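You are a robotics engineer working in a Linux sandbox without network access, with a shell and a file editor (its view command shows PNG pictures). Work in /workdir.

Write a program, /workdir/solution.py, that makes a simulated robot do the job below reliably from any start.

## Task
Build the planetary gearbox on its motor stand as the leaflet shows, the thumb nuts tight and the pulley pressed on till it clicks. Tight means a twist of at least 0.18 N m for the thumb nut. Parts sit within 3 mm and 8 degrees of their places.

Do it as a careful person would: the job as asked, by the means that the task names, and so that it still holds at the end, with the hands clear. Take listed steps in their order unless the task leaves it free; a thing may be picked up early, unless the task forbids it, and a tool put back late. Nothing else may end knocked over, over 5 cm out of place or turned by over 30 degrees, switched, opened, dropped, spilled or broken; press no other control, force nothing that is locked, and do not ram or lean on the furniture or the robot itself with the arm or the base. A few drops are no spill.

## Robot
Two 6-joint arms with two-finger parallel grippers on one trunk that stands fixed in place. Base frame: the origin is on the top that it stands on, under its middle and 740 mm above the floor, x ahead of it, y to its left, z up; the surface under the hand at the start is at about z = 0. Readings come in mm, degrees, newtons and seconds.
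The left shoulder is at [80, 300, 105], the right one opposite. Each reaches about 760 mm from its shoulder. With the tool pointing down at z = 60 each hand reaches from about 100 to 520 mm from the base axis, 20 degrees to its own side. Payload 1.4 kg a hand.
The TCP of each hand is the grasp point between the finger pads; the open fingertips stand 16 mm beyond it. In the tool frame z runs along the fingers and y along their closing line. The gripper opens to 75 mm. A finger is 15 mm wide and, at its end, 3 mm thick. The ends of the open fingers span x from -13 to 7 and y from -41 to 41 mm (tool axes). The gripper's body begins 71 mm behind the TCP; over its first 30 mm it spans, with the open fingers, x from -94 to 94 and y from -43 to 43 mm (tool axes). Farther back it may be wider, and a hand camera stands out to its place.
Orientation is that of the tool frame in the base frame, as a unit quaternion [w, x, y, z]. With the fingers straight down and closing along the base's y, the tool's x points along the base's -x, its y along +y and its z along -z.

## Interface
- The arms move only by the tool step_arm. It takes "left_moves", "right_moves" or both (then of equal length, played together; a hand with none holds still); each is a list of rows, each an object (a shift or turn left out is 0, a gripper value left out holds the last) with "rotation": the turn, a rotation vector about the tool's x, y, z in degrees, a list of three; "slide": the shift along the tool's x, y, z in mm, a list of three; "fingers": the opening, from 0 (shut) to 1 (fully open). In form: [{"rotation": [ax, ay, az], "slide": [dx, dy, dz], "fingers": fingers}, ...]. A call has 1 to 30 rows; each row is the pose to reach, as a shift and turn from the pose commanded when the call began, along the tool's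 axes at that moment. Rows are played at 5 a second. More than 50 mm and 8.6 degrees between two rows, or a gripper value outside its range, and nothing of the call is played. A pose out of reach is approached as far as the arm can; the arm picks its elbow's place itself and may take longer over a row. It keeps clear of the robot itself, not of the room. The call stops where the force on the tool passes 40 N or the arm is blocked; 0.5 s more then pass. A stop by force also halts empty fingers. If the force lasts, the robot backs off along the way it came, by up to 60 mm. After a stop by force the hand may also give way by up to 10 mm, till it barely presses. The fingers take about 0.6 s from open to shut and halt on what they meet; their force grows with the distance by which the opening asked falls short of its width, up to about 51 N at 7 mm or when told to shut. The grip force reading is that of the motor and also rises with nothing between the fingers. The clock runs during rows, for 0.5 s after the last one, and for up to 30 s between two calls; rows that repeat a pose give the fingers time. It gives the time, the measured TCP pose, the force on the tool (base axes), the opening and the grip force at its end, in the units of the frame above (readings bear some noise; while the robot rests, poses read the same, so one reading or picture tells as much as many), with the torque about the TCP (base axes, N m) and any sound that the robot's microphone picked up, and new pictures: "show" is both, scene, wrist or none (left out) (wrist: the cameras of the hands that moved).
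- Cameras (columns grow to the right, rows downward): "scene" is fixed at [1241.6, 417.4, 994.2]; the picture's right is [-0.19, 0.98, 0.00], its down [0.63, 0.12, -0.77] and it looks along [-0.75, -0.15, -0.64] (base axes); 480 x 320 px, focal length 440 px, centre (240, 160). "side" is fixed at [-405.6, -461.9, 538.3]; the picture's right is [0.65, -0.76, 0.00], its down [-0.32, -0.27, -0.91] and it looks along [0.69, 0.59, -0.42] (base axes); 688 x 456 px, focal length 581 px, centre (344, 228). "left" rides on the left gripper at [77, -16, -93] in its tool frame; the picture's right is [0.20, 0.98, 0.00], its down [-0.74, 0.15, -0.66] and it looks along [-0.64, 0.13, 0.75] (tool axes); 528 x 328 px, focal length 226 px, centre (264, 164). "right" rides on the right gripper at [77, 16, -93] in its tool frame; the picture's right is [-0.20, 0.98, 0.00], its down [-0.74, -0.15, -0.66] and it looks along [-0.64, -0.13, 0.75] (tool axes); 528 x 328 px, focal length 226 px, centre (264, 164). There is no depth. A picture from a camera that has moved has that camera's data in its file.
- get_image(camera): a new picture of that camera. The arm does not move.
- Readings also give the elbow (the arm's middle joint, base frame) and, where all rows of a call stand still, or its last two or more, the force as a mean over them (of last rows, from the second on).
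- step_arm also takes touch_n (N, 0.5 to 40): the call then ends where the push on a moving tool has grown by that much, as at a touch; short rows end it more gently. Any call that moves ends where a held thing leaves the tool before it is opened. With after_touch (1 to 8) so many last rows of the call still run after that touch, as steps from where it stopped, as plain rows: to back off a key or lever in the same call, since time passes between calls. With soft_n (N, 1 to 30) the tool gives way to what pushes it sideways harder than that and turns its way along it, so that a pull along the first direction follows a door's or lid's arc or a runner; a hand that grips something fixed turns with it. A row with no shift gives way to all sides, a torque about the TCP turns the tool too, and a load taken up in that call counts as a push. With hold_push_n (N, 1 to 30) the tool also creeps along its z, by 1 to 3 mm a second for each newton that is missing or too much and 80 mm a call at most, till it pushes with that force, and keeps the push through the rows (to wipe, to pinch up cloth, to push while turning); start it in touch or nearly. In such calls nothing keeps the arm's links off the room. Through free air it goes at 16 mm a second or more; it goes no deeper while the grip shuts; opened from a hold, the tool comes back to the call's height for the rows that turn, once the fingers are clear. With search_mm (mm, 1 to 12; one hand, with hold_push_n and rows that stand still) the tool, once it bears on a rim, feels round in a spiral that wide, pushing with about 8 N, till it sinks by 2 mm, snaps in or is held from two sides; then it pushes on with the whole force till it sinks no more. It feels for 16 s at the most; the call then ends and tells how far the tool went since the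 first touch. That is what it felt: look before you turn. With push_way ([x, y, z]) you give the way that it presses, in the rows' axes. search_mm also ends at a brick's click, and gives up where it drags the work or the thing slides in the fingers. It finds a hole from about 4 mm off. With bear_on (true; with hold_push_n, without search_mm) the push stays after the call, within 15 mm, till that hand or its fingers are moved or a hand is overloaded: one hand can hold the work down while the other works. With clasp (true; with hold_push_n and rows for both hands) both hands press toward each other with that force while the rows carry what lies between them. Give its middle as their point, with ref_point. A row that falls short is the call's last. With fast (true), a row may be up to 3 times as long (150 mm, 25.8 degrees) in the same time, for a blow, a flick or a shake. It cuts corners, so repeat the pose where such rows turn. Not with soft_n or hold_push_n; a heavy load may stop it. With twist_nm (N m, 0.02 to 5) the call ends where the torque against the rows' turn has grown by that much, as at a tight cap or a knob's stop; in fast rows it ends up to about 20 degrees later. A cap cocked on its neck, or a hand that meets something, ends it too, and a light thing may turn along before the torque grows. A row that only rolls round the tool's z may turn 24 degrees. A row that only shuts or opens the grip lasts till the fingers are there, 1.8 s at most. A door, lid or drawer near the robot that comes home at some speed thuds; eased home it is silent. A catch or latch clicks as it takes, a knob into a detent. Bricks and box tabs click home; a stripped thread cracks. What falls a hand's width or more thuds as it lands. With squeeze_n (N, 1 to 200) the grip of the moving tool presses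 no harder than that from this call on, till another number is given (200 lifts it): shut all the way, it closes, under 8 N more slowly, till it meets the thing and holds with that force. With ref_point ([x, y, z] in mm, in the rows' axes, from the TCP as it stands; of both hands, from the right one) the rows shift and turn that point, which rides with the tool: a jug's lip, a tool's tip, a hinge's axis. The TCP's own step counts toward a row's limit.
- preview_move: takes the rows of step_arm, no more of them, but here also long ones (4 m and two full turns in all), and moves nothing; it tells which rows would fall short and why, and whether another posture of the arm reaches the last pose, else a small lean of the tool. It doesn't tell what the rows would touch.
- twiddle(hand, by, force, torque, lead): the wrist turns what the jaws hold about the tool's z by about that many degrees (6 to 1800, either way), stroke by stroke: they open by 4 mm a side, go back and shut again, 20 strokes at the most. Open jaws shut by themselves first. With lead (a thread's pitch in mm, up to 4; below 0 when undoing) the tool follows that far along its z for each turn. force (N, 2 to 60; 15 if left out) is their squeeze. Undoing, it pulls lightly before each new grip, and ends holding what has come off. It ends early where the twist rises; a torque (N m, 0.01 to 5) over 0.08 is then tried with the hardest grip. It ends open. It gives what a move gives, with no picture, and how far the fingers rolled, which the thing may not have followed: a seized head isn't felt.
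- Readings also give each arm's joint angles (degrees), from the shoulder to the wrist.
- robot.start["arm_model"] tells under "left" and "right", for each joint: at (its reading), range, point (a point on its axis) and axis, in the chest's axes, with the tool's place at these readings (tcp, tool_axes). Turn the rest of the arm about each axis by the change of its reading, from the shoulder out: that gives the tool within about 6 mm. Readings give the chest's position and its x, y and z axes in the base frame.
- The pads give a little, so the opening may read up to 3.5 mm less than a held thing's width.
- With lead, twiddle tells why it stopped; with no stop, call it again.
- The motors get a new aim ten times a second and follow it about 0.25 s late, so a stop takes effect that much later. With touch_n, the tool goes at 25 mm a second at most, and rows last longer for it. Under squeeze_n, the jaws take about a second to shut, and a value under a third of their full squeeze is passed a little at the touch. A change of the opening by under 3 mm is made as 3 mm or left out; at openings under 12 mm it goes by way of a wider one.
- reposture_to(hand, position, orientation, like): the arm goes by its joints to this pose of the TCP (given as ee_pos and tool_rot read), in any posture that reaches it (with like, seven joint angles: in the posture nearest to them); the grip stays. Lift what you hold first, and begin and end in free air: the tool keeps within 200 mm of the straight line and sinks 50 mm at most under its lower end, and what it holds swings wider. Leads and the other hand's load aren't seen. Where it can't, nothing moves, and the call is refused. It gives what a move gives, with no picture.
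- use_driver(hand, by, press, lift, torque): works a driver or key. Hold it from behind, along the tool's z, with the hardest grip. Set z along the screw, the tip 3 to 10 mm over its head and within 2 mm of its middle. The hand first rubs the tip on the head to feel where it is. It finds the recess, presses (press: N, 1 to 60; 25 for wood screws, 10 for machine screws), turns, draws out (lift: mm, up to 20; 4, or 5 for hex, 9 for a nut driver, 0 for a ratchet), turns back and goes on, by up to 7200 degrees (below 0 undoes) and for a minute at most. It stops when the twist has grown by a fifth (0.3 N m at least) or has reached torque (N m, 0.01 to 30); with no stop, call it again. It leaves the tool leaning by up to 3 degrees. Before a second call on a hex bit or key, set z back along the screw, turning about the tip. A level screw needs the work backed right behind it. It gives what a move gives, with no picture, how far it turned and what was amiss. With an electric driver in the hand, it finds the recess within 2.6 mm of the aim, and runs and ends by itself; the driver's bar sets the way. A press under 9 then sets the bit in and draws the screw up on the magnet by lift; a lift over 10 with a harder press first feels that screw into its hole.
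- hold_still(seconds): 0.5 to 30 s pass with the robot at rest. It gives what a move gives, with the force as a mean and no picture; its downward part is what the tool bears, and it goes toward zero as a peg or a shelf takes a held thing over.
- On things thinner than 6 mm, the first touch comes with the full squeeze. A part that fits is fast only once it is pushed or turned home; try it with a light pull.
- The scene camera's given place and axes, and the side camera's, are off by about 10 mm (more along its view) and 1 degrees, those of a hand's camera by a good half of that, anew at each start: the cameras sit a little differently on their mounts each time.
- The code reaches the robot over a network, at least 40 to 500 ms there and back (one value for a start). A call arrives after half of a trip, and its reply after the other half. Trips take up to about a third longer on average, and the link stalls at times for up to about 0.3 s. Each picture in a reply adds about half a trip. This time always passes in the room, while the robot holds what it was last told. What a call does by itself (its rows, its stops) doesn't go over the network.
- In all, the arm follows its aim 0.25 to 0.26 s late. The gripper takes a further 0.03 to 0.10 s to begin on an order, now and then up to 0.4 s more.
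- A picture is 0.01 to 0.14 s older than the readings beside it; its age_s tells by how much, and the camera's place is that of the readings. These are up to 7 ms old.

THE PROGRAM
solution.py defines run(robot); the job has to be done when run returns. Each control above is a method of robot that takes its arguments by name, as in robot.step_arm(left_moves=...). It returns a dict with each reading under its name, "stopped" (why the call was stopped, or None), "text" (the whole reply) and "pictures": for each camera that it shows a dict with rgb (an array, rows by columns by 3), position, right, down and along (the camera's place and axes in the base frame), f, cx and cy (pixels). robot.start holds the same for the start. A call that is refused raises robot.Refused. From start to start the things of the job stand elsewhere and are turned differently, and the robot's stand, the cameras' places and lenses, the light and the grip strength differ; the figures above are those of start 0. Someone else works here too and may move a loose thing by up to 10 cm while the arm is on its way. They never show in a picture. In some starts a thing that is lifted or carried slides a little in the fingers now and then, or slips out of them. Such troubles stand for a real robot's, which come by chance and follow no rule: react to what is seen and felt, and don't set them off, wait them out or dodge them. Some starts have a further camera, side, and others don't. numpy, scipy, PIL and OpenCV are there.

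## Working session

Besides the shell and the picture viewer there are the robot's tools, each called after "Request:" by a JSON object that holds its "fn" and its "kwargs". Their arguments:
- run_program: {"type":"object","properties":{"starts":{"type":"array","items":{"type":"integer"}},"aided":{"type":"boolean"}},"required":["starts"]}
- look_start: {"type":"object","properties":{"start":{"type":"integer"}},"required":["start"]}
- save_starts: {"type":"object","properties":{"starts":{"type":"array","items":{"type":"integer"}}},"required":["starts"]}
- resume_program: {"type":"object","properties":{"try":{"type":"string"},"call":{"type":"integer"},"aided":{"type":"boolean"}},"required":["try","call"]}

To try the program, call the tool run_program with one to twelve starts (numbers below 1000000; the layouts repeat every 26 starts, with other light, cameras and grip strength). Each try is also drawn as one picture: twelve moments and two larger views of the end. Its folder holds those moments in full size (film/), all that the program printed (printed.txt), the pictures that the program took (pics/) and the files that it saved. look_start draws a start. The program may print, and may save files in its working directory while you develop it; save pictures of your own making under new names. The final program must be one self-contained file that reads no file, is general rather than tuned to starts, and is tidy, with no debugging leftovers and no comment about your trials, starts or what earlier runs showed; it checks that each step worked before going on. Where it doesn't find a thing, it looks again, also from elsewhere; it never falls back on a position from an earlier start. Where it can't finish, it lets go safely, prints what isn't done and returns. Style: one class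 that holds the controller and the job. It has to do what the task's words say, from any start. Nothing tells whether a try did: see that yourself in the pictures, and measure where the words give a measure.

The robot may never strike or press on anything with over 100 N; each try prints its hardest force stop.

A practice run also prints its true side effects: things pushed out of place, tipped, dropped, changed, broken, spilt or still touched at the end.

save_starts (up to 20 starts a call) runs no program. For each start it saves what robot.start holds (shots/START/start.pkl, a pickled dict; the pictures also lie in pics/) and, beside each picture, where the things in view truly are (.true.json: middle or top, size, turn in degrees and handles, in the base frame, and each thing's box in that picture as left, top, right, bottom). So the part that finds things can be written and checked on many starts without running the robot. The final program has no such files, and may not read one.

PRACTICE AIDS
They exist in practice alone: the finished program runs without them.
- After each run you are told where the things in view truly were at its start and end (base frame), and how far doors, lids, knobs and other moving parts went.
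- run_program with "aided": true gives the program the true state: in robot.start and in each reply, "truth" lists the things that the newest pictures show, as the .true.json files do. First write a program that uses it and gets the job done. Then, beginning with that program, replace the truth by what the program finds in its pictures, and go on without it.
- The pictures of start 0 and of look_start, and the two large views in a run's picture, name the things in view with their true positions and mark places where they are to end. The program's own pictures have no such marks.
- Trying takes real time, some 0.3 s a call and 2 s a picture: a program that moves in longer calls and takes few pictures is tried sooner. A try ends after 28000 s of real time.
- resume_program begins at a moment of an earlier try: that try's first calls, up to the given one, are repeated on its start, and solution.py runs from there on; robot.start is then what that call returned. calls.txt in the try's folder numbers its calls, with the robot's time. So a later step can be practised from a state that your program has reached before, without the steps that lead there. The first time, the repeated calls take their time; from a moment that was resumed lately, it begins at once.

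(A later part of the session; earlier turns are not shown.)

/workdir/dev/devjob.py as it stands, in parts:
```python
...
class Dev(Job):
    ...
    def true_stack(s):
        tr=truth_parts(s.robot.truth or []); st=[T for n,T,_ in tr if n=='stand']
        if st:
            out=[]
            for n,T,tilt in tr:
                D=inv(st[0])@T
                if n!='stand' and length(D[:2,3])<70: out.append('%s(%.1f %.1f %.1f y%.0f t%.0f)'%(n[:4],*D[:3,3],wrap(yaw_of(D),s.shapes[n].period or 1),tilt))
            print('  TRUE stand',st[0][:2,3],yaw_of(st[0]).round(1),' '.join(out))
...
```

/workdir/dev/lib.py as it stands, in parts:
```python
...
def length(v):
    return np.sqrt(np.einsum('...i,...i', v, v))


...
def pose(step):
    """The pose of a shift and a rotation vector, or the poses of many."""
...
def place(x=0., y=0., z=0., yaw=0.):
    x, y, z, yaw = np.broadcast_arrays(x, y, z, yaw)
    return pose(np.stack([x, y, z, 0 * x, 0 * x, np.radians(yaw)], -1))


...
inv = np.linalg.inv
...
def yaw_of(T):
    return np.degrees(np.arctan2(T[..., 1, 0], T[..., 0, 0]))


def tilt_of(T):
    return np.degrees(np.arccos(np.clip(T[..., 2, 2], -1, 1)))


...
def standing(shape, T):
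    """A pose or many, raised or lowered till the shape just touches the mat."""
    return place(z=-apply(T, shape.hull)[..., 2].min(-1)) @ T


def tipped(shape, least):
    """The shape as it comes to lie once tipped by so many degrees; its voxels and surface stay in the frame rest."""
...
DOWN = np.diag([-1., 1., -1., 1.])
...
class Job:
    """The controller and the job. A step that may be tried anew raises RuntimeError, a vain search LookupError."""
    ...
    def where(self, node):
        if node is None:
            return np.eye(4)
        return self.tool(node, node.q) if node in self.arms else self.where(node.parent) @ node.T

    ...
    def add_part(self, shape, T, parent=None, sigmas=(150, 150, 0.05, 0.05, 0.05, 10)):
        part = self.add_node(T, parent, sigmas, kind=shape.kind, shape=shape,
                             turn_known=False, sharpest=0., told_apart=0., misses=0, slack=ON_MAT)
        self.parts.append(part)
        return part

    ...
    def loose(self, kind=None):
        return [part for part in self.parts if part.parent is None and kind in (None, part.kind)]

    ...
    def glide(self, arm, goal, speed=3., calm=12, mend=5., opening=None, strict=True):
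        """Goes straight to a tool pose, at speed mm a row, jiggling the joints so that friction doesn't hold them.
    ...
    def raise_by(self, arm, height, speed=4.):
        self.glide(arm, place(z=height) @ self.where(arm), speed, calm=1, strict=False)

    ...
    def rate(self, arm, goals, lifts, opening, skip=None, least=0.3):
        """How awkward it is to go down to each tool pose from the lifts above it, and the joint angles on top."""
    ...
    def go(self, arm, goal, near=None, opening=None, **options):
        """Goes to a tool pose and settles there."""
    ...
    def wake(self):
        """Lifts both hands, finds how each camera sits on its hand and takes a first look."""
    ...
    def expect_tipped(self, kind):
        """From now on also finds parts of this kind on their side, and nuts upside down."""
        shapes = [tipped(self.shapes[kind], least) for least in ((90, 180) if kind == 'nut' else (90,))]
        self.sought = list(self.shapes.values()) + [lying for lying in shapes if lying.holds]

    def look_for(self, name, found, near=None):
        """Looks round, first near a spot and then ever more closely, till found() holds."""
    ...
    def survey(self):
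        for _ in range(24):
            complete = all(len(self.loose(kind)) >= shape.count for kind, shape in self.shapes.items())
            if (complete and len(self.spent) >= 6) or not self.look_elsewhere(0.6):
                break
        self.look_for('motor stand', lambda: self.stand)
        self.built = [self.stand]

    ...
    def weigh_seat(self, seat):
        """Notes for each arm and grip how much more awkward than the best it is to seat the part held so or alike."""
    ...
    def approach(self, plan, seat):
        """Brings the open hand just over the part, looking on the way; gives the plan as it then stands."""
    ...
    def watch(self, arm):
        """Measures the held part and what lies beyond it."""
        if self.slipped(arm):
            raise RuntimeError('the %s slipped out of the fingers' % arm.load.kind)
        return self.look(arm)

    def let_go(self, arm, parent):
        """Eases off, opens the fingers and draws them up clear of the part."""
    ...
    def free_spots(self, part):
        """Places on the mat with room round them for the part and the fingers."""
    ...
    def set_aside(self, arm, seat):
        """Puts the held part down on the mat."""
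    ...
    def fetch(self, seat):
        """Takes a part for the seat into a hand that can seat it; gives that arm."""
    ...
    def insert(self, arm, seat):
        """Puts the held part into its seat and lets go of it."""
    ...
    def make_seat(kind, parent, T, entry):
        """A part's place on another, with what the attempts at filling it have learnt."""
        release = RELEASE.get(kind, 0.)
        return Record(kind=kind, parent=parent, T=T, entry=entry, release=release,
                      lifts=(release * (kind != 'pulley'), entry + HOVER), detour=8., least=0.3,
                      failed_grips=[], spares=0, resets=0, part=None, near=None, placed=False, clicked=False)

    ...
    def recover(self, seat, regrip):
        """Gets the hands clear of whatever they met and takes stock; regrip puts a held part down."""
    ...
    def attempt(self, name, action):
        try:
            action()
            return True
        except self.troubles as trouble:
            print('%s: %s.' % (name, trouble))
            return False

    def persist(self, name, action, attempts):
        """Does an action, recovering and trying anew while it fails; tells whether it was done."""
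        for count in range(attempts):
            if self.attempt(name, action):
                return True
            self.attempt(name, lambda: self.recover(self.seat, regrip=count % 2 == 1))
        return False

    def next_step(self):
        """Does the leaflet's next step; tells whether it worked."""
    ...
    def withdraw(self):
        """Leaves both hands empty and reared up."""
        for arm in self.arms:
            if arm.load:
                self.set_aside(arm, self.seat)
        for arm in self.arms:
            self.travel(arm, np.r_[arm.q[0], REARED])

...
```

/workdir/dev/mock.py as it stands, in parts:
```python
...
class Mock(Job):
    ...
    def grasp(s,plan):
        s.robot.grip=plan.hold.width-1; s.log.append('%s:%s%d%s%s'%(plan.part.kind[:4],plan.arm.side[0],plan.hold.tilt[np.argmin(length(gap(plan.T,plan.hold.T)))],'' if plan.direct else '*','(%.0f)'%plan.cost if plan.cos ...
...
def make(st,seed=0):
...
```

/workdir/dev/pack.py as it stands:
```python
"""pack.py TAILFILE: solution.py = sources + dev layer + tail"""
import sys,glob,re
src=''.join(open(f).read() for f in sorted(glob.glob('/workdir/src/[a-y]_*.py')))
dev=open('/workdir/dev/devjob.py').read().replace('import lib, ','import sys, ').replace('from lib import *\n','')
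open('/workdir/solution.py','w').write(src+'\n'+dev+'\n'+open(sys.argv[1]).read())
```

```bash
cd /workdir; cat src/a_head.py src/g_move.py
```

```text
"""Builds the planetary gearbox on its motor stand.

The hand cameras find the parts by colour and measure them by fitting edge
models. One Kalman filter holds the places of all parts and the errors of both
arms. Lengths are in mm, joint angles in degrees, small turns in radians.
"""
import functools
import itertools
from types import SimpleNamespace as Record

import cv2
import numpy as np
from scipy.sparse.csgraph import dijkstra
from scipy.spatial import cKDTree
from scipy.spatial.transform import Rotation

cv2.setNumThreads(1)

# ---------------------------------------------------------------- poses


def length(v):
    return np.sqrt(np.einsum('...i,...i', v, v))


def unit(v):
    return v / (length(v)[..., None] + 1e-12)


def wrap(angle, period):
    return (angle + period / 2) % period - period / 2


def cross_matrix(v):
    return np.cross(np.eye(3), np.asarray(v)[..., None, :])


def pose(step):
    """The pose of a shift and a rotation vector, or the poses of many."""
    step = np.array(step, float)
    T = np.zeros(step.shape[:-1] + (4, 4))
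    T[..., :3, :3] = Rotation.from_rotvec(step.reshape(-1, 6)[:, 3:]).as_matrix().reshape(T.shape[:-2] + (3, 3))
    T[..., :3, 3] = step[..., :3]
    T[..., 3, 3] = 1
    return T


def place(x=0., y=0., z=0., yaw=0.):
    x, y, z, yaw = np.broadcast_arrays(x, y, z, yaw)
    return pose(np.stack([x, y, z, 0 * x, 0 * x, np.radians(yaw)], -1))


def axes_pose(axes, origin):
    U, _, V = np.linalg.svd(np.transpose(axes))
    T = place(*origin)
    T[:3, :3] = U @ V
    return T


inv = np.linalg.inv


def gap(A, B):
    """The shift and rotation vector from pose A to pose B, in A's axes."""
    D = inv(A) @ B
    turn = Rotation.from_matrix(D[..., :3, :3].reshape(-1, 3, 3)).as_rotvec()
    return np.concatenate([D[..., :3, 3], turn.reshape(D.shape[:-2] + (3,))], -1)


def apply(T, points):
    return points @ np.swapaxes(T[..., :3, :3], -1, -2) + T[..., None, :3, 3]


def adjoint(T):
    R = T[:3, :3]
    return np.block([[R, cross_matrix(T[:3, 3]) @ R], [np.zeros((3, 3)), R]])


def yaw_of(T):
    return np.degrees(np.arctan2(T[..., 1, 0], T[..., 0, 0]))


def tilt_of(T):
    return np.degrees(np.arccos(np.clip(T[..., 2, 2], -1, 1)))


def spread(*sigmas):
    """Variances of three shifts (mm) and three turns (degrees)."""
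    return np.r_[sigmas[:3], np.radians(sigmas[3:])] ** 2


def polar(radius, angle):
    return np.stack([radius * np.cos(np.radians(angle)), radius * np.sin(np.radians(angle))], -1)

    # -- the arms' commands

    @staticmethod
    def read_pose(reply, side):
        w, x, y, z = reply[side + '_tool_rot']
        return pose(np.r_[reply[side + '_ee_pos'], Rotation.from_quat([x, y, z, w]).as_rotvec()])

    def set_reading(self, arm, read, near):
        """Takes a new reading; the more the arm has moved and stretched, the less its last errors tell."""
        before = self.tool(arm, arm.q)
        arm.read, arm.q = read, solve_joints(arm, read, near, arm.low - 12, arm.high + 5, rounds=4)[0]
        after = self.tool(arm, arm.q)
        moved = gap(before, after)
        stretched = np.ptp([max(length(T[:2, 3] - arm.foot[:2, 3]), 450) for T in (before, after)]) / 200
        self.covariance[arm.zeros.span, arm.zeros.span] += stretched * np.diag(np.radians(SAG) ** 2)
        kept = np.exp(-(length(moved[:3]) + 0.3) / 120 - length(moved[3:]) / 0.6)
        self.covariance[arm.span] *= kept
        self.covariance[:, arm.span] *= kept
        self.loosen(arm, *np.sqrt(1 - kept ** 2) * np.array([0.6, 0.6, 0.5, 0.22, 0.22, 0.22]))
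        arm.T = pose(kept * gap(np.eye(4), arm.T))

    def note(self, reply):
        self.reply = reply
        for arm in self.arms:
            self.set_reading(arm, self.read_pose(reply, arm.side), np.array(reply[arm.side + '_joint angles'])[JOINTS])
            arm.width = reply[arm.side + '_width']

    def aimed(self, arm):
        """The joint angles that the arm was last told."""
        return solve_joints(arm, arm.command, arm.q, arm.low - 12, arm.high + 5, rounds=8)[0]

    def play(self, arm, path, opening=None, **options):
        """Plays joint angles, one to a row, with one opening or one for each; tells whether they all ran."""
        poses = chain(arm, np.clip(path, arm.low + 0.4, arm.high - 0.4))[:, 5] @ arm.home
        poses, sources = within_row_limits(arm.command, poses, 3 if options.get('fast') else 1)
        self.active = arm
        for first in range(0, len(poses), 30):
            rows = [dict(slide=step[:3].tolist(), rotation=np.degrees(step[3:]).tolist())
                    for step in gap(arm.command, poses[first:first + 30])]
            if opening is not None:
                shares = np.clip(np.broadcast_to(opening, len(path)) / FULL_OPENING, 0, 1)
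                rows = [dict(row, fingers=float(shares[i])) for row, i in zip(rows, sources[first:])]
            self.note(self.robot.step_arm(**{arm.side + '_moves': rows}, **options))
            self.heard += str(self.reply.get('heard') or '')
            arm.command = poses[first:first + 30][-1]
            if self.reply['stopped'] or any('out of reach' in key for key in self.reply):
                arm.command = arm.read
                return False
        return True

    def play_all(self, arm, path, opening, **options):
        if not self.play(arm, path, opening, **options):
            raise RuntimeError('the %s arm was held up: %s' % (arm.side, self.reply['stopped'] or 'out of reach'))

    def fingers(self, arm, opening, **options):
        self.play(arm, self.aimed(arm)[None], opening, **options)

    def jiggle(self, arm, q):
        """Joint swings as large as the joints' friction, so directed that the fingertips stay put."""
        J = joint_twists(arm, self.links(arm, q), apply(self.tool(arm, q), TIP[None])[0])
        swings = np.array(list(itertools.product((1, -1), repeat=6))) * FRICTION
        return swings[length(swings @ J.T * (1, 1, 0.5, 50, 50, 30)).argmin()]

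    def glide(self, arm, goal, speed=3., calm=12, mend=5., opening=None, strict=True):
        """Goes straight to a tool pose, at speed mm a row, jiggling the joints so that friction doesn't hold them.

        The jiggle fades over calm rows. In free air, what is left of the error is the command's own, and up to
        mend mm of it are made good.
        """
        start = self.aimed(arm)
        T = self.tool(arm, start)
        step = gap(T, goal)
        count = int(np.clip(np.ceil(max(length(step[:3]), 120 * length(step[3:])) / speed), 1, 30 - calm))
        goals = T @ pose(np.linspace(0, 1, count + 1)[1:, None] * step)
        path, miss = self.joints(arm, goals, start)
        if miss.max() > 2 and strict:
            raise RuntimeError('a short straight move is out of reach')
        if miss.max() > 2:
            path = self.joints(arm, goals, start, firmness=20.)[0]
        path = np.vstack([path, np.repeat(path[-1:], calm, 0)])
        swing = np.r_[0.5, np.ones(count - 1), np.linspace(1, 0.3, calm - 1), 0] * (-1) ** np.arange(len(path))
        self.play_all(arm, path + 2.4 * swing[:, None] * self.jiggle(arm, start), opening)
        if mend and calm >= 8:
            left = gap(arm.command, arm.read)
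            size = length(left[:3])
            arm.command = arm.command @ pose(left * (0.4 if size < 1.5 else min(0.8, mend / size)))

    def pushing(self, arm, point):
        """What to add to the joints' commands to push a point straight down with 1 N, and how far the arm gives."""
        levers = joint_twists(arm, self.links(arm, arm.q), point)[2]
        return np.degrees(-levers / STIFFNESS), levers @ (levers / STIFFNESS)

    def raise_by(self, arm, height, speed=4.):
        self.glide(arm, place(z=height) @ self.where(arm), speed, calm=1, strict=False)

    def get_clear(self, arm):
        """Raises the hand as far as it takes for it and its load to stand free."""
        lifts = np.arange(5, 90, 10)
        qs = self.joints(arm, place(z=lifts) @ self.where(arm), arm.q, firmness=20.)[0]
        clear = np.minimum(self.room(arm, qs, arm.width)[0], 12)
        best = (clear - lifts / 100).argmax()
        self.glide(arm, place(z=lifts[best]) @ self.where(arm), 4, calm=8, mend=20 * (clear[best] > 5), strict=False)

    # -- room to move

    def arm_spheres(self, arm, q):
        """Spheres round the upper arm (4), the forearm (4), the wrist (2), the gripper and the camera."""
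        links, p = self.links(arm, q), arm.pivots
        parts = [(1, np.linspace(p[1], p[2], 5)[1:]), (2, np.linspace(p[2], p[3], 5)[1:]), (3, p[4:5]), (4, p[5:])]
        hand = np.vstack([GRIPPER, [*arm.mount[:3, 3], 21]])
        centres = [apply(links[..., link, :, :], points) for link, points in parts]
        centres.append(apply(self.tool(arm, q), hand[:, :3]))
        return np.concatenate(centres, -2), np.r_[[42] * 10, hand[:, 3]]

    def other(self, arm):
        return self.arms[arm is self.arms[0]]

    def fixed_spheres(self, arm, berth=0., alone=False):
        """What of the robot stands still while this arm moves, with a berth round it; alone, as if it had made way."""
        other = self.other(arm)
        own, far = (np.array([[*a.foot[:2, 3], z, r] for z, r in ((20, 42), (50, 42), (100, 52))])
                    for a in (arm, other))
        if alone:
            rest = np.array([[*other.foot[:2, 3], z, 70] for z in range(150, 400, 50)])
        else:
            tips = finger_spheres(round(other.width))[::6]
            rest = np.vstack([np.column_stack(self.arm_spheres(other, other.q)),
                              np.c_[apply(self.where(other), tips[:, :3]), tips[:, 3] + 5]])
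        return np.vstack([own, MAST + (0, 0, 0, berth / 3), np.vstack([far, rest]) + (0, 0, 0, berth)])

    def leeway(self, arm, qs, opening, alone):
        """For each posture, how far the hand is from where the robot would stop it for nearing itself."""
        other = self.other(arm)
        centres, radii = hand_hull(arm, qs, opening)
        rods = arm_hull(arm, qs) + arm_hull(other, other.q)[:3 if alone else 4]
        rods += [(rod[:3], rod[3:6], rod[6]) for rod in MAST_HULL]
        return np.min([from_rod(centres, *rod) - radii for rod in rods], (0, 2))

    def room(self, arm, qs, opening, skip=None, alone=False):
        """For each posture, the arm's clearance (up to 25 mm) and how far it stands out over the mat's edge."""
        centres, radii = self.arm_spheres(arm, qs)
        hand = finger_spheres(round(opening))
        if arm.load and arm.load is not skip:
            held = apply(arm.load.T, arm.load.shape.sparse)
            hand = np.vstack([hand, np.c_[held, np.full(len(held), 0.5)]])
        upper = centres[:, :4]
        centres = np.concatenate([centres[:, 5:], apply(self.tool(arm, qs), hand[:, :3])], 1)
        radii = np.r_[radii[5:], hand[:, 3]]
        clear = np.minimum(((centres[..., 2] - radii) * np.where(radii < 5, 2, 1)).min(1), 25)
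        above = np.clip(centres[..., 2] - radii - OVERHEAD, 0, 60)
        overhang = np.maximum((self.off_mat[cell_of(centres)] + radii + BRIM - above).max(1), 0)
        fixed = self.fixed_spheres(arm, 24, alone)
        some = np.r_[:len(GRIPPER) + 6, len(GRIPPER) + 6:len(radii):5]
        apart = length(centres[:, some, None] - fixed[:, :3]) - fixed[:, 3] - radii[some, None]
        clear = np.minimum(clear, apart.min((1, 2)))
        apart = length(centres[:, some[5:], None] - upper[:, None]) - 32 - radii[some[5:], None]
        clear = np.minimum(clear, apart.min((1, 2)))
        for angles in qs, qs + arm.zeros.angles:
            clear = np.minimum(clear, self.leeway(arm, angles, opening, alone) - 5)
        for foot in self.arms:
            local = apply(inv(foot.base.T), centres)
            clear = np.minimum(clear, (length(local - np.clip(local, -FOOT, FOOT)) - radii).min(1))
        for part in self.parts:
            if part is not skip and part.parent not in self.arms:
                local, shape = apply(inv(self.where(part) @ part.shape.rest), centres), part.shape
                near = length(local - np.clip(local, shape.low, shape.high)) - radii < clear[:, None]
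                row, column = np.nonzero(near)
                distances = shape.tree.query(local[near], distance_upper_bound=70)[0] - radii[column]
                np.minimum.at(clear, row, distances)
        return clear, overhang

    def first_guess(self, arm, goals):
        wrist = apply(goals, np.array([[-44., 0, -200]]))[..., 0, :2] - arm.foot[:2, 3]
        heading = np.degrees(np.arctan2(wrist[..., 1], wrist[..., 0]))
        roll = wrap(np.degrees(np.arctan2(-goals[..., 0, 1], goals[..., 1, 1])) - heading, 360)
        q = np.zeros(heading.shape + (6,)) + (0, 20, 85, 65, 90, 0)
        q[..., 0], q[..., 5] = heading * np.sign(arm.axes[0, 2]), roll * np.sign(arm.axes[5, 2])
        return q

    def rate(self, arm, goals, lifts, opening, skip=None, least=0.3):
        """How awkward it is to go down to each tool pose from the lifts above it, and the joint angles on top."""
        costs, q = np.zeros(len(goals)), self.first_guess(arm, goals)
        stretch = length(goals[:, :2, 3] - arm.foot[:2, 3]) / 450
        costs[stretch > 1.7] = np.inf
        for lift in lifts:
            i = np.nonzero(np.isfinite(costs))[0]
            if len(i):
                q[i], miss = self.joints(arm, place(z=lift) @ goals[i], q[i], margin=2.5)
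                costs[i[miss > 0.5]] = np.inf
                i = i[miss <= 0.5]
            if len(i):
                clear, overhang = self.room(arm, q[i], opening, skip, alone=True)
                to_limit = np.minimum(q[i] - arm.low, arm.high - q[i])
                cost = (np.maximum(1 - to_limit / (10, 10, 25, 8, 25, 20), 0) ** 2).sum(1) * 3
                cost += np.maximum(7 - clear, 0) ** 2 / 4 + (overhang / 25) ** 2 + ((q[i, 4] - 90) / 40) ** 2
                costs[i] = np.where(clear < least, np.inf, np.maximum(costs[i], cost))
        return costs + stretch ** 4, q

    def way_points(self, arm, q):
        """Postures above and beside this one, some drawn in towards the arm's foot."""
        T = self.tool(arm, q)
        x, y = unit(arm.foot[:2, 3] - T[:2, 3])
        axes = np.array([[x, y, 0], [-y, x, 0], [0, 0, 1]])
        shifts = [(0, 0, 20), (0, 0, 45), (0, 0, 80), (0, 0, 120), (0, 0, 165), (70, 0, 50), (70, 0, 150),
                  (160, 0, 100), (-50, 0, 60), (90, 0, 8), (20, 70, 12), (20, -70, 12)] @ axes
        above = self.joints(arm, place(*shifts.T) @ T, q, margin=3, firmness=25., rounds=12)[0]
        swung = [(q[0] + turn, *rest) for turn in (-22, 22) for rest in (above[1, 1:], DRAWN_IN)]
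        points = np.vstack([above, swung, *[(q[0], *rest) for rest in (DRAWN_IN, REARED, (0, 75, 72, 90, 0))]])
        return np.clip(points, arm.low + 3, arm.high - 3)

    def steps_between(self, arm, a, b, shift, turn):
        """Joint angles from a (left out) to b, at most so many mm and degrees apart."""
        poses = chain(arm, np.linspace(a, b, 9))[:, 5] @ arm.home
        steps = gap(poses[:-1], poses[1:])
        count = 8 * max(length(steps[:, :3]).max() / shift, np.degrees(length(steps[:, 3:])).max() / turn)
        return np.linspace(a, b, int(np.ceil(max(count, np.abs(a - b).max() / turn / 1.5, 1))) + 1)[1:]

    def route(self, arm, start, goal, opening):
        """The corners of a short way in joint space that keeps clear of everything."""
        points = np.vstack([start, goal, self.way_points(arm, start), self.way_points(arm, goal)])
        tips = apply(self.tool(arm, points), TIP[None])[:, 0]
        costs = length(tips[:, None] - tips) / 3 + length(points[:, None] - points) + 10
        tight, jutting = self.room(arm, points[:2], opening)
        checked = np.zeros(costs.shape, bool)
        while True:
            before = dijkstra(costs, indices=0, return_predecessors=True)[1]
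            if before[1] < 0:
                raise RuntimeError('no clear way was found for the %s arm' % arm.side)
            corners = [1]
            while corners[0]:
                corners.insert(0, before[corners[0]])
            legs = [(a, b) for a, b in zip(corners, corners[1:]) if not checked[a, b]]
            if not legs:
                return points[corners]
            for a, b in legs:
                qs = self.steps_between(arm, points[a], points[b], 10, 4)
                clear, overhang = self.room(arm, qs, opening)
                from_ends = length(apply(self.tool(arm, qs), TIP[None]) - tips[:2])
                wanted = np.minimum((tight + 0.15 * from_ends).min(1) - 1, 16)
                lack = np.maximum(wanted - clear, 0)
                beyond = np.maximum(overhang - np.maximum(jutting - 0.15 * from_ends, 0).max(1), 0)
                extra = 15 * lack.max() + 2 * lack.sum() + 8 * beyond.max() + 0.4 * beyond.sum()
                blocked = (clear < min(tight.min() - 1, 2)).any()
                costs[a, b] = costs[b, a] = 0 if blocked else costs[a, b] + extra
                checked[a, b] = checked[b, a] = True

    def travel(self, arm, goal, opening=None):
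        """Goes to joint angles by a clear way, easing round its corners."""
        if opening is not None and abs(opening - arm.width) > 3:
            corners = self.route(arm, self.aimed(arm), goal, max(opening, arm.width))
        else:
            corners = self.route(arm, self.aimed(arm), goal, arm.width)
        path = []
        for a, b in zip(corners, corners[1:]):
            leg = self.steps_between(arm, a, b, 40, 7.8)
            path += [(2 * a + leg[0]) / 3, *(leg[:-1] + (leg[0] - a) / 3), (2 * b + np.vstack([a, leg])[-2]) / 3, b]
        self.play_all(arm, np.array(path + [goal]), opening)

    def go(self, arm, goal, near=None, opening=None, **options):
        """Goes to a tool pose and settles there."""
        step = gap(self.where(arm), goal)
        if length(step[:3]) > 25 or length(step[3:]) > 0.15:
            q, miss = self.joints(arm, goal, self.first_guess(arm, goal) if near is None else near)
            if miss > 2:
                raise RuntimeError('a place is out of reach')
            self.make_way(arm, q)
            self.travel(arm, q, opening)
        self.glide(arm, goal, opening=opening, **options)

    def make_way(self, arm, goal):
        """Rears the other arm up and turns it away, unless it is well clear of this one's goal."""
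        other = self.other(arm)
        qs = np.array([other.q] + [(heading, *REARED) for heading in np.arange(-135, 136, 15)])
        centres, radii = self.arm_spheres(other, qs)
        needed, sizes = self.arm_spheres(arm, np.linspace(arm.q, goal, 5))
        apart = (length(centres[:, None, :, None] - needed[:, None]) - radii[:, None] - sizes).min((1, 2, 3))
        clear, overhang = self.room(other, qs, other.width)
        costs = overhang + 10 * np.maximum(20 - clear, 0) + np.maximum(110 - apart, 0)
        costs += 0.1 * np.abs(qs - other.q).max(1)
        costs[0] += 50 * (np.abs(other.q[1:] - REARED).max() > 8) - 10
        if costs.argmin():
            self.travel(other, qs[costs.argmin()])
```

```bash
sleep 60; cat /tmp/mock_*.txt; ps aux | grep mock.py | head
```

```text
agent    11701  0.0  0.0   7696  3208 ?        S    02:32   0:00 timeout 500 python3 dev/mock.py 121
agent    11703  0.0  0.0   7696  3248 ?        S    02:32   0:00 timeout 500 python3 dev/mock.py 13
agent    11705  0.0  0.0   7696  3188 ?        S    02:32   0:00 timeout 500 python3 dev/mock.py 24
agent    11707  0.0  0.0   7696  3236 ?        S    02:32   0:00 timeout 500 python3 dev/mock.py 25
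agent    11755  0.0  0.0   4320  2672 ?        S    02:34   0:00 grep mock.py
```

```bash
cd /workdir; sed -n 1,135p src/b_shapes.py | cut -c1-160 | grep -n -A60 "def catalogue" | head -90; grep -n -A24 "^LEAFLET" src/*.py; grep -n "^TILTS\|^RELEASE\|^HOVER\|^SEATED\|^OVER_PL" src/*.py; cat /tmp/mock_*.txt
```

```text
83:def catalogue():
84-    """Every kind of part: its solids, colour, number, period of symmetry and grips."""
85-    any_way, tooth_gaps = np.arange(0, 360, 15), np.arange(15, 360, 30)
86-    gear_grips = across(33.5, 4.5, tooth_gaps) + across(33.5, 7.5, tooth_gaps, cost=0.7)
87-    arc = np.linspace(-26.6, 26.6, 4)
88-    window = np.vstack([polar(42.85, arc), polar(21, arc[::-1])])
89-    return {
90-        'stand': Record(
91-            colour=PLAIN, count=1, period=120, grips=[],
92-            lofts=[prism(triangle(58, 16), 0, 6, weight=0.5), prism(circle(30), 6, 48, weight=0),
93-                   prism(lugged_disc(), 48, DECK), prism(circle(17.7), DECK, DECK + 4.5),
94-                   post(5.55, (0, 0), DECK + 4.5, 73.2, 1.1, n=6)]
95-            + [prism(circle(7, s, 24), 6, 48, weight=0.3) for s in STUDS]
96-            + [post(2.85, s, DECK, STUD_TOP, 0.8, weight=0.6) for s in STUDS]),
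97-        'carrier': Record(
98-            colour=PLAIN, count=2, period=120,
99-            lofts=[prism(triangle(30, 9.2), 0, 4.2), prism(circle(18.15, n=48), 0, 4.2, hole=True)]
100-            + [post(4.85, p, 4.2, 23, 1.3, creased=False) for p in PINS],
101-            grips=[g for a, p in zip(THIRDS, PINS) for g in
102-                   across(61.7, 11, (a + 90, a + 270), -p / 2) + across(9.7, 9, any_way[::2], p, cost=3)]),
103-        'sun': Record(
104-            colour=YELLOW, count=1, period=60, grips=gear_grips,
105-            lofts=gear(0, 14) + [prism(circle(5.82, n=6), 0, 14, hole=True, weight=1.5)]),
106-        'planet': Record(
107-            colour=RED, count=6, period=30, grips=gear_grips,
108-            lofts=gear(0, 14) + [prism(circle(5.05, n=24), 0, 14, hole=True)]),
109-        'ring': Record(
110-            colour=BLUE, count=2, period=120,
111-            lofts=[prism(lugged_disc(), 0, STAGE), prism(circle(47.9, n=72), 0, STAGE, hole=True, weight=0.5)]
112-            + stud_holes(STAGE) + teeth(36, 47.9, 43, (4.8, 3.6, 1.9), 0, STAGE, weight=0.2),
113-            grips=[g for a in range(5, 360, 10) if abs(wrap(a, 120)) > 20
114-                   for z, cost in ((13, 0), (17.5, 1.5)) for g in across(11, z, (a, a + 180), polar(47.7, a), cost)]),
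115-        'geared plate': Record(
116-            colour=YELLOW, count=1, period=120, grips=across(33.5, 12.5, tooth_gaps),
117-            lofts=holed_plate() + [prism(circle(17.9, n=48), 4, 8.5, weight=0.4)] + gear(8.5, 23.5)),
118-        'output plate': Record(
119-            colour=ORANGE, count=1, period=120, grips=across(14, 18, any_way),
120-            lofts=holed_plate() + [post(7, (0, 0), 4, 35.7, 1, creased=False)]),
121-        'cover': Record(
122-            colour=PLAIN, count=1, period=120, grips=across(42, 6.5, any_way),
123-            lofts=[prism(lugged_disc(), 0, 5), prism(circle(21, n=48), 5, 13),
124-                   prism(circle(16.2, n=48), 5, 13, hole=True, blind=True), prism(circle(8.85), 0, 5, hole=True)]
125-            + stud_holes(5) + [prism(window @ place(yaw=a + 60)[:2, :2].T, 0, 5, hole=True) for a in THIRDS]),
126-        'nut': Record(
127-            colour=PLAIN, count=3, period=0, grips=across(25.5, 3.5, any_way),
128-            lofts=[prism(circle(7.1), 0, 4.3, weight=0.2), prism(circle(12.7), 4.3, 13.2),
129-                   prism(circle(4.6, n=16), 13.2, 13.3, weight=1.5),
130-                   prism(circle(3.2, n=16), 0, 13.3, hole=True, weight=1.5)]),
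131-        'bearing': Record(
132-            colour=PLAIN, count=1, period=0, grips=across(32, 3, any_way),
133-            lofts=[prism(circle(16.05, n=48), 0, 9), prism(circle(13.25), 8.9, 9, hole=True),
134-                   prism(circle(9.95), 8.9, 9), prism(circle(7.35), 0, 9, hole=True)]),
135-        'pulley': Record(
src/b_shapes.py:10:LEAFLET = [('carrier', 0, (0, 0), DECK, CARRIER_TURN, 4.5), ('sun', 0, (0, 0), DECK + 4.5, 0, 13),
src/b_shapes.py-11-           *[('planet', 1, pin, 4.3, PLANET_TURN, 18.7) for pin in PINS], ('ring', 0, (0, 0), DECK, 0, 66),
src/b_shapes.py-12-           ('geared plate', 1, (0, 0), 18.8, 0, 4.5), ('carrier', 7, (0, 0), 4.3, CARRIER_TURN, 19),
src/b_shapes.py-13-           *[('planet', 8, pin, 4.3, PLANET_TURN, 18.7) for pin in PINS], ('ring', 0, (0, 0), DECK + STAGE, 0, 41.5),
src/b_shapes.py-14-           ('output plate', 8, (0, 0), 18.8, 0, 4.5), ('cover', 0, (0, 0), DECK + 2 * STAGE, 0, 17),
src/b_shapes.py-15-           *[('nut', 14, stud, 5, 0, 12) for stud in STUDS],
src/b_shapes.py-16-           ('bearing', 14, (0, 0), 5, 0, 24), ('pulley', 14, (0, 0), 14, 0, 15)]
src/b_shapes.py-17-# How far above its seat the sliding fit of a part ends; from there on it is screwed or pressed.
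src/b_shapes.py-18-RELEASE = {'nut': 6., 'bearing': 18., 'pulley': 9.}
src/b_shapes.py-19-PITCH, TIGHT = 1., 0.18
src/b_shapes.py-20-MAT, PLAIN, RED, ORANGE, YELLOW, BLUE = range(6)
src/b_shapes.py-21-KINDRED = {PLAIN: [PLAIN], RED: [RED], BLUE: [BLUE], ORANGE: [ORANGE, YELLOW], YELLOW: [YELLOW, ORANGE]}
src/b_shapes.py-22-
src/b_shapes.py-23-
src/b_shapes.py-24-def circle(radius, at=(0, 0), n=36):
src/b_shapes.py-25-    return polar(radius, np.arange(n) * 360 / n) + at
src/b_shapes.py-26-
src/b_shapes.py-27-
src/b_shapes.py-28-def threefold(outline):
src/b_shapes.py-29-    return np.vstack([outline @ place(yaw=a)[:2, :2].T for a in THIRDS])
src/b_shapes.py-30-
src/b_shapes.py-31-
src/b_shapes.py-32-def triangle(reach, corner):
src/b_shapes.py-33-    return threefold(polar(corner, np.linspace(-60, 60, 9)) + (reach, 0))
src/b_shapes.py-34-
src/b_shapes.py:18:RELEASE = {'nut': 6., 'bearing': 18., 'pulley': 9.}
src/c_hand.py:9:TILTS = (-36, -28, -15, 0, 10, 20, 30, 38, 45)
src/e_filter.py:6:HOVER = 14.
src/e_filter.py:7:OVER_PLANETS = 25.  # how far above its seat a ring is still clear of the planets
src/e_filter.py:10:SEATED = 2.6  # a part that seems no higher than this over its seat is home
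== layout 121 built 19 sim 1302 calls 466 cpu 175 carr:l0 sun:l10 plan:l0 plan:l0 plan:l0 ring:l10 gear:l0 carr:l0 plan:l0 plan:l0 plan:r0* plan:l0 ring:l10 outp:l0 cove:l10 nut:l10 left tilt 10 span 115 nut:l0 left tilt 10 span 225 nut:l0 left tilt 10 span 220 bear:l10 pull:l10
```

```bash
cd /workdir; cat > dev/tail_tip.py <<'EOF'
PLAN={117:['carrier','planet'],112:['nut','sun'],104:['geared plate','bearing'],105:['pulley','output plate']}
def tip_over(j,kind,angle=86):
    shape=j.shapes[kind]; seat=j.seat=j.make_seat(kind,j.stand,place(z=135),5.); j.weigh_seat(seat)
    rests=standing(shape,pose([0,0,0,0,np.radians(angle),0])@place(yaw=(60 if shape.period==120 else 15)+np.arange(0,360,30 if kind=='sun' else shape.period or 15)))
    options=[]
    for part,arm,hold in itertools.product(j.loose(kind),j.arms,shape.holds):
        costs,qs=j.rate(arm,j.where(part)@hold.T,(0,hold.depth+20),hold.opening,part)
        spots,room=j.free_spots(part); c=((length(spots-arm.foot[:3,3])-330)/100)**2+(np.maximum(55-room,0)/10)**2; spots=spots[c.argsort()[:3]]
        n=0
        for i in costs.argsort():
            if not np.isfinite(costs[i]) or n>3: break
            lean=tilt_of(rests@hold.T[i]@DOWN); k=lean.argmin()
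            if lean[k]>52 or abs((rests[k]@hold.T[i])[2,1])>0.1: continue
            n+=1
            places=np.concatenate([place(*s,np.arange(0,360,15)) for s in spots])@rests[k]
            c2,q2=j.rate(arm,places@hold.T[i],(0,30),hold.width+10,part)
            if np.isfinite(c2.min()): options.append((costs[i]+c2.min(),Record(cost=costs[i],arm=arm,part=part,hold=hold,T=hold.T[i],q=qs[i],direct=False),places[c2.argmin()],q2[c2.argmin()]))
    if not options: print('cannot tip',kind); return
    _,plan,at,q=min(options,key=lambda o:o[0]); arm,part=plan.arm,plan.part
    plan=j.approach(plan,seat); j.grasp(plan); j.raise_by(arm,plan.hold.depth+18,speed=5)
    j.go(arm,place(z=30)@at@inv(part.T),q,calm=6); j.watch(arm); j.glide(arm,place(z=-1)@at@inv(part.T),calm=8,mend=0)
    j.let_go(arm,None); j.forget(part); j.raise_by(arm,30)
    seat.near=at[:3,3]; j.expect_tipped(kind); seat.spares=len(j.loose(kind)); others=j.loose(kind)
    def tell(tag): print('##',tag,kind,'t=%.0f'%j.robot.t,[(x['name'],x['centre'],x['yaw'],x['tilt']) for x in j.robot.truth or [] if length((np.array(x['centre'])-seat.near)[:2])<45],[(p.T[:2,3].round(),yaw_of(p.T).round(),p.shape.upright) for p in j.loose(kind) if p not in others],flush=True)
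    j.look(arm); tell('tipped')
    def action():
        j.look_for(kind,lambda:len(j.loose(kind))>seat.spares,seat.near); tell('found')
        seat.part=min(j.loose(kind),key=lambda p:length(p.T[:3,3]-seat.near))
        a=j.fetch(seat); tell('fetched'); j.set_aside(a,seat); tell('done')
    print('## RESULT',kind,j.persist(kind,action,3)); j.sought=list(j.shapes.values())
class Roomy(Dev):
    def plan_strokes(s,seat):
        plans=Job.plan_strokes(s,seat); print('   spans',[(p.arm.side[0],int(p.tilt),p.span) for p in plans])
        if sys._getframe(1).f_code.co_name!='screw' and s.force: s.force-=1; return []
        return plans
    def check_gears(s,arm,seat): pass
def run(robot):
    st=int(os.getcwd().split('start')[-1]); j=Roomy(robot); j.t0=time.time(); j.wake(); j.survey()
    if st in PLAN:
        for kind in PLAN[st]:
            if time.time()-j.t0>1700: break
            try: tip_over(j,kind)
            except Exception:
                traceback.print_exc(file=sys.stdout,limit=-3); j.attempt('r',lambda:j.recover(j.seat,True))
    else:
        j.heading=yaw_of(j.stand.T); j.force=2
        for n in 6,12,14,15:
            j.built+=[j.stand]*(n-len(j.built)); j.next_step()
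        j.persist('Squaring',j.square_up,2); j.true_stack()
    j.withdraw()
EOF
cat > dev/mocktip.py <<'EOF'
import sys; sys.path.insert(0,'/workdir/dev')
from mock import *
exec(open('/workdir/dev/tail_tip.py').read())
st=int(sys.argv[1])
for kind in sys.argv[2:]:
    j=make(st); j.robot.truth=[]
    forget=j.forget
    def f(part):
        W=j.where(part); forget(part); lying=tipped(j.shapes[part.kind],90)
        up=W[:3,2]; j.pending=(lying,place(*(W@place(z=7))[:2,3],0,np.degrees(np.arctan2(up[1],up[0]))))
    def look(arm,view=None):
        if getattr(j,'pending',None): j.add_part(*j.pending,None,(.1,)*6); j.pending=None
        return list(j.parts)
    j.forget=f; j.look=look; j.trace=lambda tag,v=None: print('  ',tag) if tag.startswith('put') else None
    t0=time.time()
    try: tip_over(j,kind)
    except Exception: traceback.print_exc(file=sys.stdout)
    print(j.log,'cpu %.0f'%(time.time()-t0),flush=True)
EOF
cat /tmp/mock_*.txt; (timeout 280 python3 dev/mocktip.py 13 carrier planet > /tmp/t1.txt 2>&1; timeout 200 python3 dev/mocktip.py 0 'geared plate' bearing > /tmp/t3.txt 2>&1 ) & (timeout 280 python3 dev/mocktip.py 8 nut sun > /tmp/t2.txt 2>&1; timeout 200 python3 dev/mocktip.py 1 pulley 'output plate' > /tmp/t4.txt 2>&1); wait; cat /tmp/t[1-4].txt
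```

```text
== layout 121 built 19 sim 1302 calls 466 cpu 175 carr:l0 sun:l10 plan:l0 plan:l0 plan:l0 ring:l10 gear:l0 carr:l0 plan:l0 plan:l0 plan:r0* plan:l0 ring:l10 outp:l0 cove:l10 nut:l10 left tilt 10 span 115 nut:l0 left tilt 10 span 225 nut:l0 left tilt 10 span 220 bear:l10 pull:l10
== layout 13 built 19 sim 1315 calls 461 cpu 185 carr:l20 sun:l10 plan:l0 plan:l0 plan:l0 ring:l10 gear:l0 carr:l45*(15) carr:l0 plan:l0 plan:l0 plan:r20 ring:l10 outp:l30 cove:l-15 nut:l0 left tilt 10 span 220 nut:l10 left tilt 10 span 205 nut:l0 left tilt 10 span 220 bear:r-15* bear:l10 pull:l10
== layout 24 built 19 sim 1346 calls 489 cpu 178 carr:l0 sun:l10 plan:l10 plan:l10 plan:l10 ring:l20 gear:l0 carr:l10 plan:r0* plan:l10 plan:l30 plan:l30 ring:l20 outp:l10 cove:r30 nut:l20 left tilt 30 span 115 nut:l10 left tilt 10 span 170 nut:r20 left tilt 10 span 160 bear:l38(13) pull:r30
== layout 25 built 19 sim 1298 calls 458 cpu 188 carr:l0 sun:l10 plan:l0 plan:l0 plan:r20 ring:l10 gear:l0 carr:l0 plan:r20 plan:r20 plan:r20 ring:l10 outp:l10 cove:l30 nut:l10 left tilt 10 span 205 nut:l-15 left tilt 20 span 130 nut:r30 left tilt 10 span 220 bear:l10 pull:l10
## tipped carrier t=47 [] [(array([173., 106.]), np.float64(60.0), False)]
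## found carrier t=47 [] [(array([173., 106.]), np.float64(60.0), False)]
   put down tilt 16
## fetched carrier t=97 [] []
   put down tilt 0
## done carrier t=114 [] [(array([140., 100.]), np.float64(45.0), True)]
## RESULT carrier True
['carr:l38*', 'carr:l-36*(17)', 'carr:l10'] cpu 28
## tipped planet t=46 [] [(array([325., 485.]), np.float64(-45.0), False)]
## found planet t=46 [] [(array([325., 485.]), np.float64(-45.0), False)]
   put down tilt 9
## fetched planet t=93 [] []
   put down tilt 0
## done planet t=107 [] [(array([140.,  70.]), np.float64(-60.0), True)]
## RESULT planet True
['plan:l45*', 'plan:l-36*(13)', 'plan:l10'] cpu 22
## tipped nut t=47 [] [(array([-188., -193.]), np.float64(75.0), False)]
## found nut t=47 [] [(array([-188., -193.]), np.float64(75.0), False)]
   put down tilt 9
## fetched nut t=94 [] []
   put down tilt 0
## done nut t=107 [] [(array([-160., -140.]), np.float64(165.0), True)]
## RESULT nut True
['nut:r45*', 'nut:r-36*(13)', 'nut:r10'] cpu 10
cannot tip sun
[] cpu 1
cannot tip geared plate
[] cpu 0
## tipped bearing t=45 [] [(array([147., -22.]), np.float64(-15.0), False)]
## found bearing t=45 [] [(array([147., -22.]), np.float64(-15.0), False)]
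   put down tilt 23
## fetched bearing t=97 [] []
   put down tilt 0
## done bearing t=111 [] [(array([140.,  10.]), np.float64(75.0), True)]
## RESULT bearing True
['bear:r45*', 'bear:r-36*(13)', 'bear:l10'] cpu 4
## tipped pulley t=48 [] [(array([225.,  35.]), np.float64(-135.0), False)]
## found pulley t=48 [] [(array([225.,  35.]), np.float64(-135.0), False)]
   put down tilt 9
## fetched pulley t=96 [] []
   put down tilt 0
## done pulley t=110 [] [(array([200.,  70.]), np.float64(-45.0), True)]
## RESULT pulley True
['pull:l45*', 'pull:l-36*(13)', 'pull:l10'] cpu 7
## tipped output plate t=52 [] [(array([224.,  37.]), np.float64(-150.0), False)]
## found output plate t=52 [] [(array([224.,  37.]), np.float64(-150.0), False)]
   put down tilt 22
## fetched output plate t=118 [] []
   put down tilt 0
## done output plate t=134 [] [(array([200.,  70.]), np.float64(-105.0), True)]
## RESULT output plate True
['outp:l45*', 'outp:r45*(24)', 'outp:l10'] cpu 27
```

```bash
cd /workdir; sed -i 's/\[2,1\])>0.1: continue/[2,1])>(0.27 if kind=="geared plate" else 0.1): continue/' dev/tail_tip.py; sed -i "s/^PLAN=.*/PLAN={117:['carrier','planet'],112:['nut','geared plate'],104:['planet','bearing'],105:['pulley','output plate'],107:['carrier','sun']}/" dev/tail_tip.py; ls dev/TAPE 2>/dev/null; python3 dev/pack.py dev/tail_tip.py; python3 -c "import ast;ast.parse(open('solution.py').read())"
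```

```text
(no output)
```

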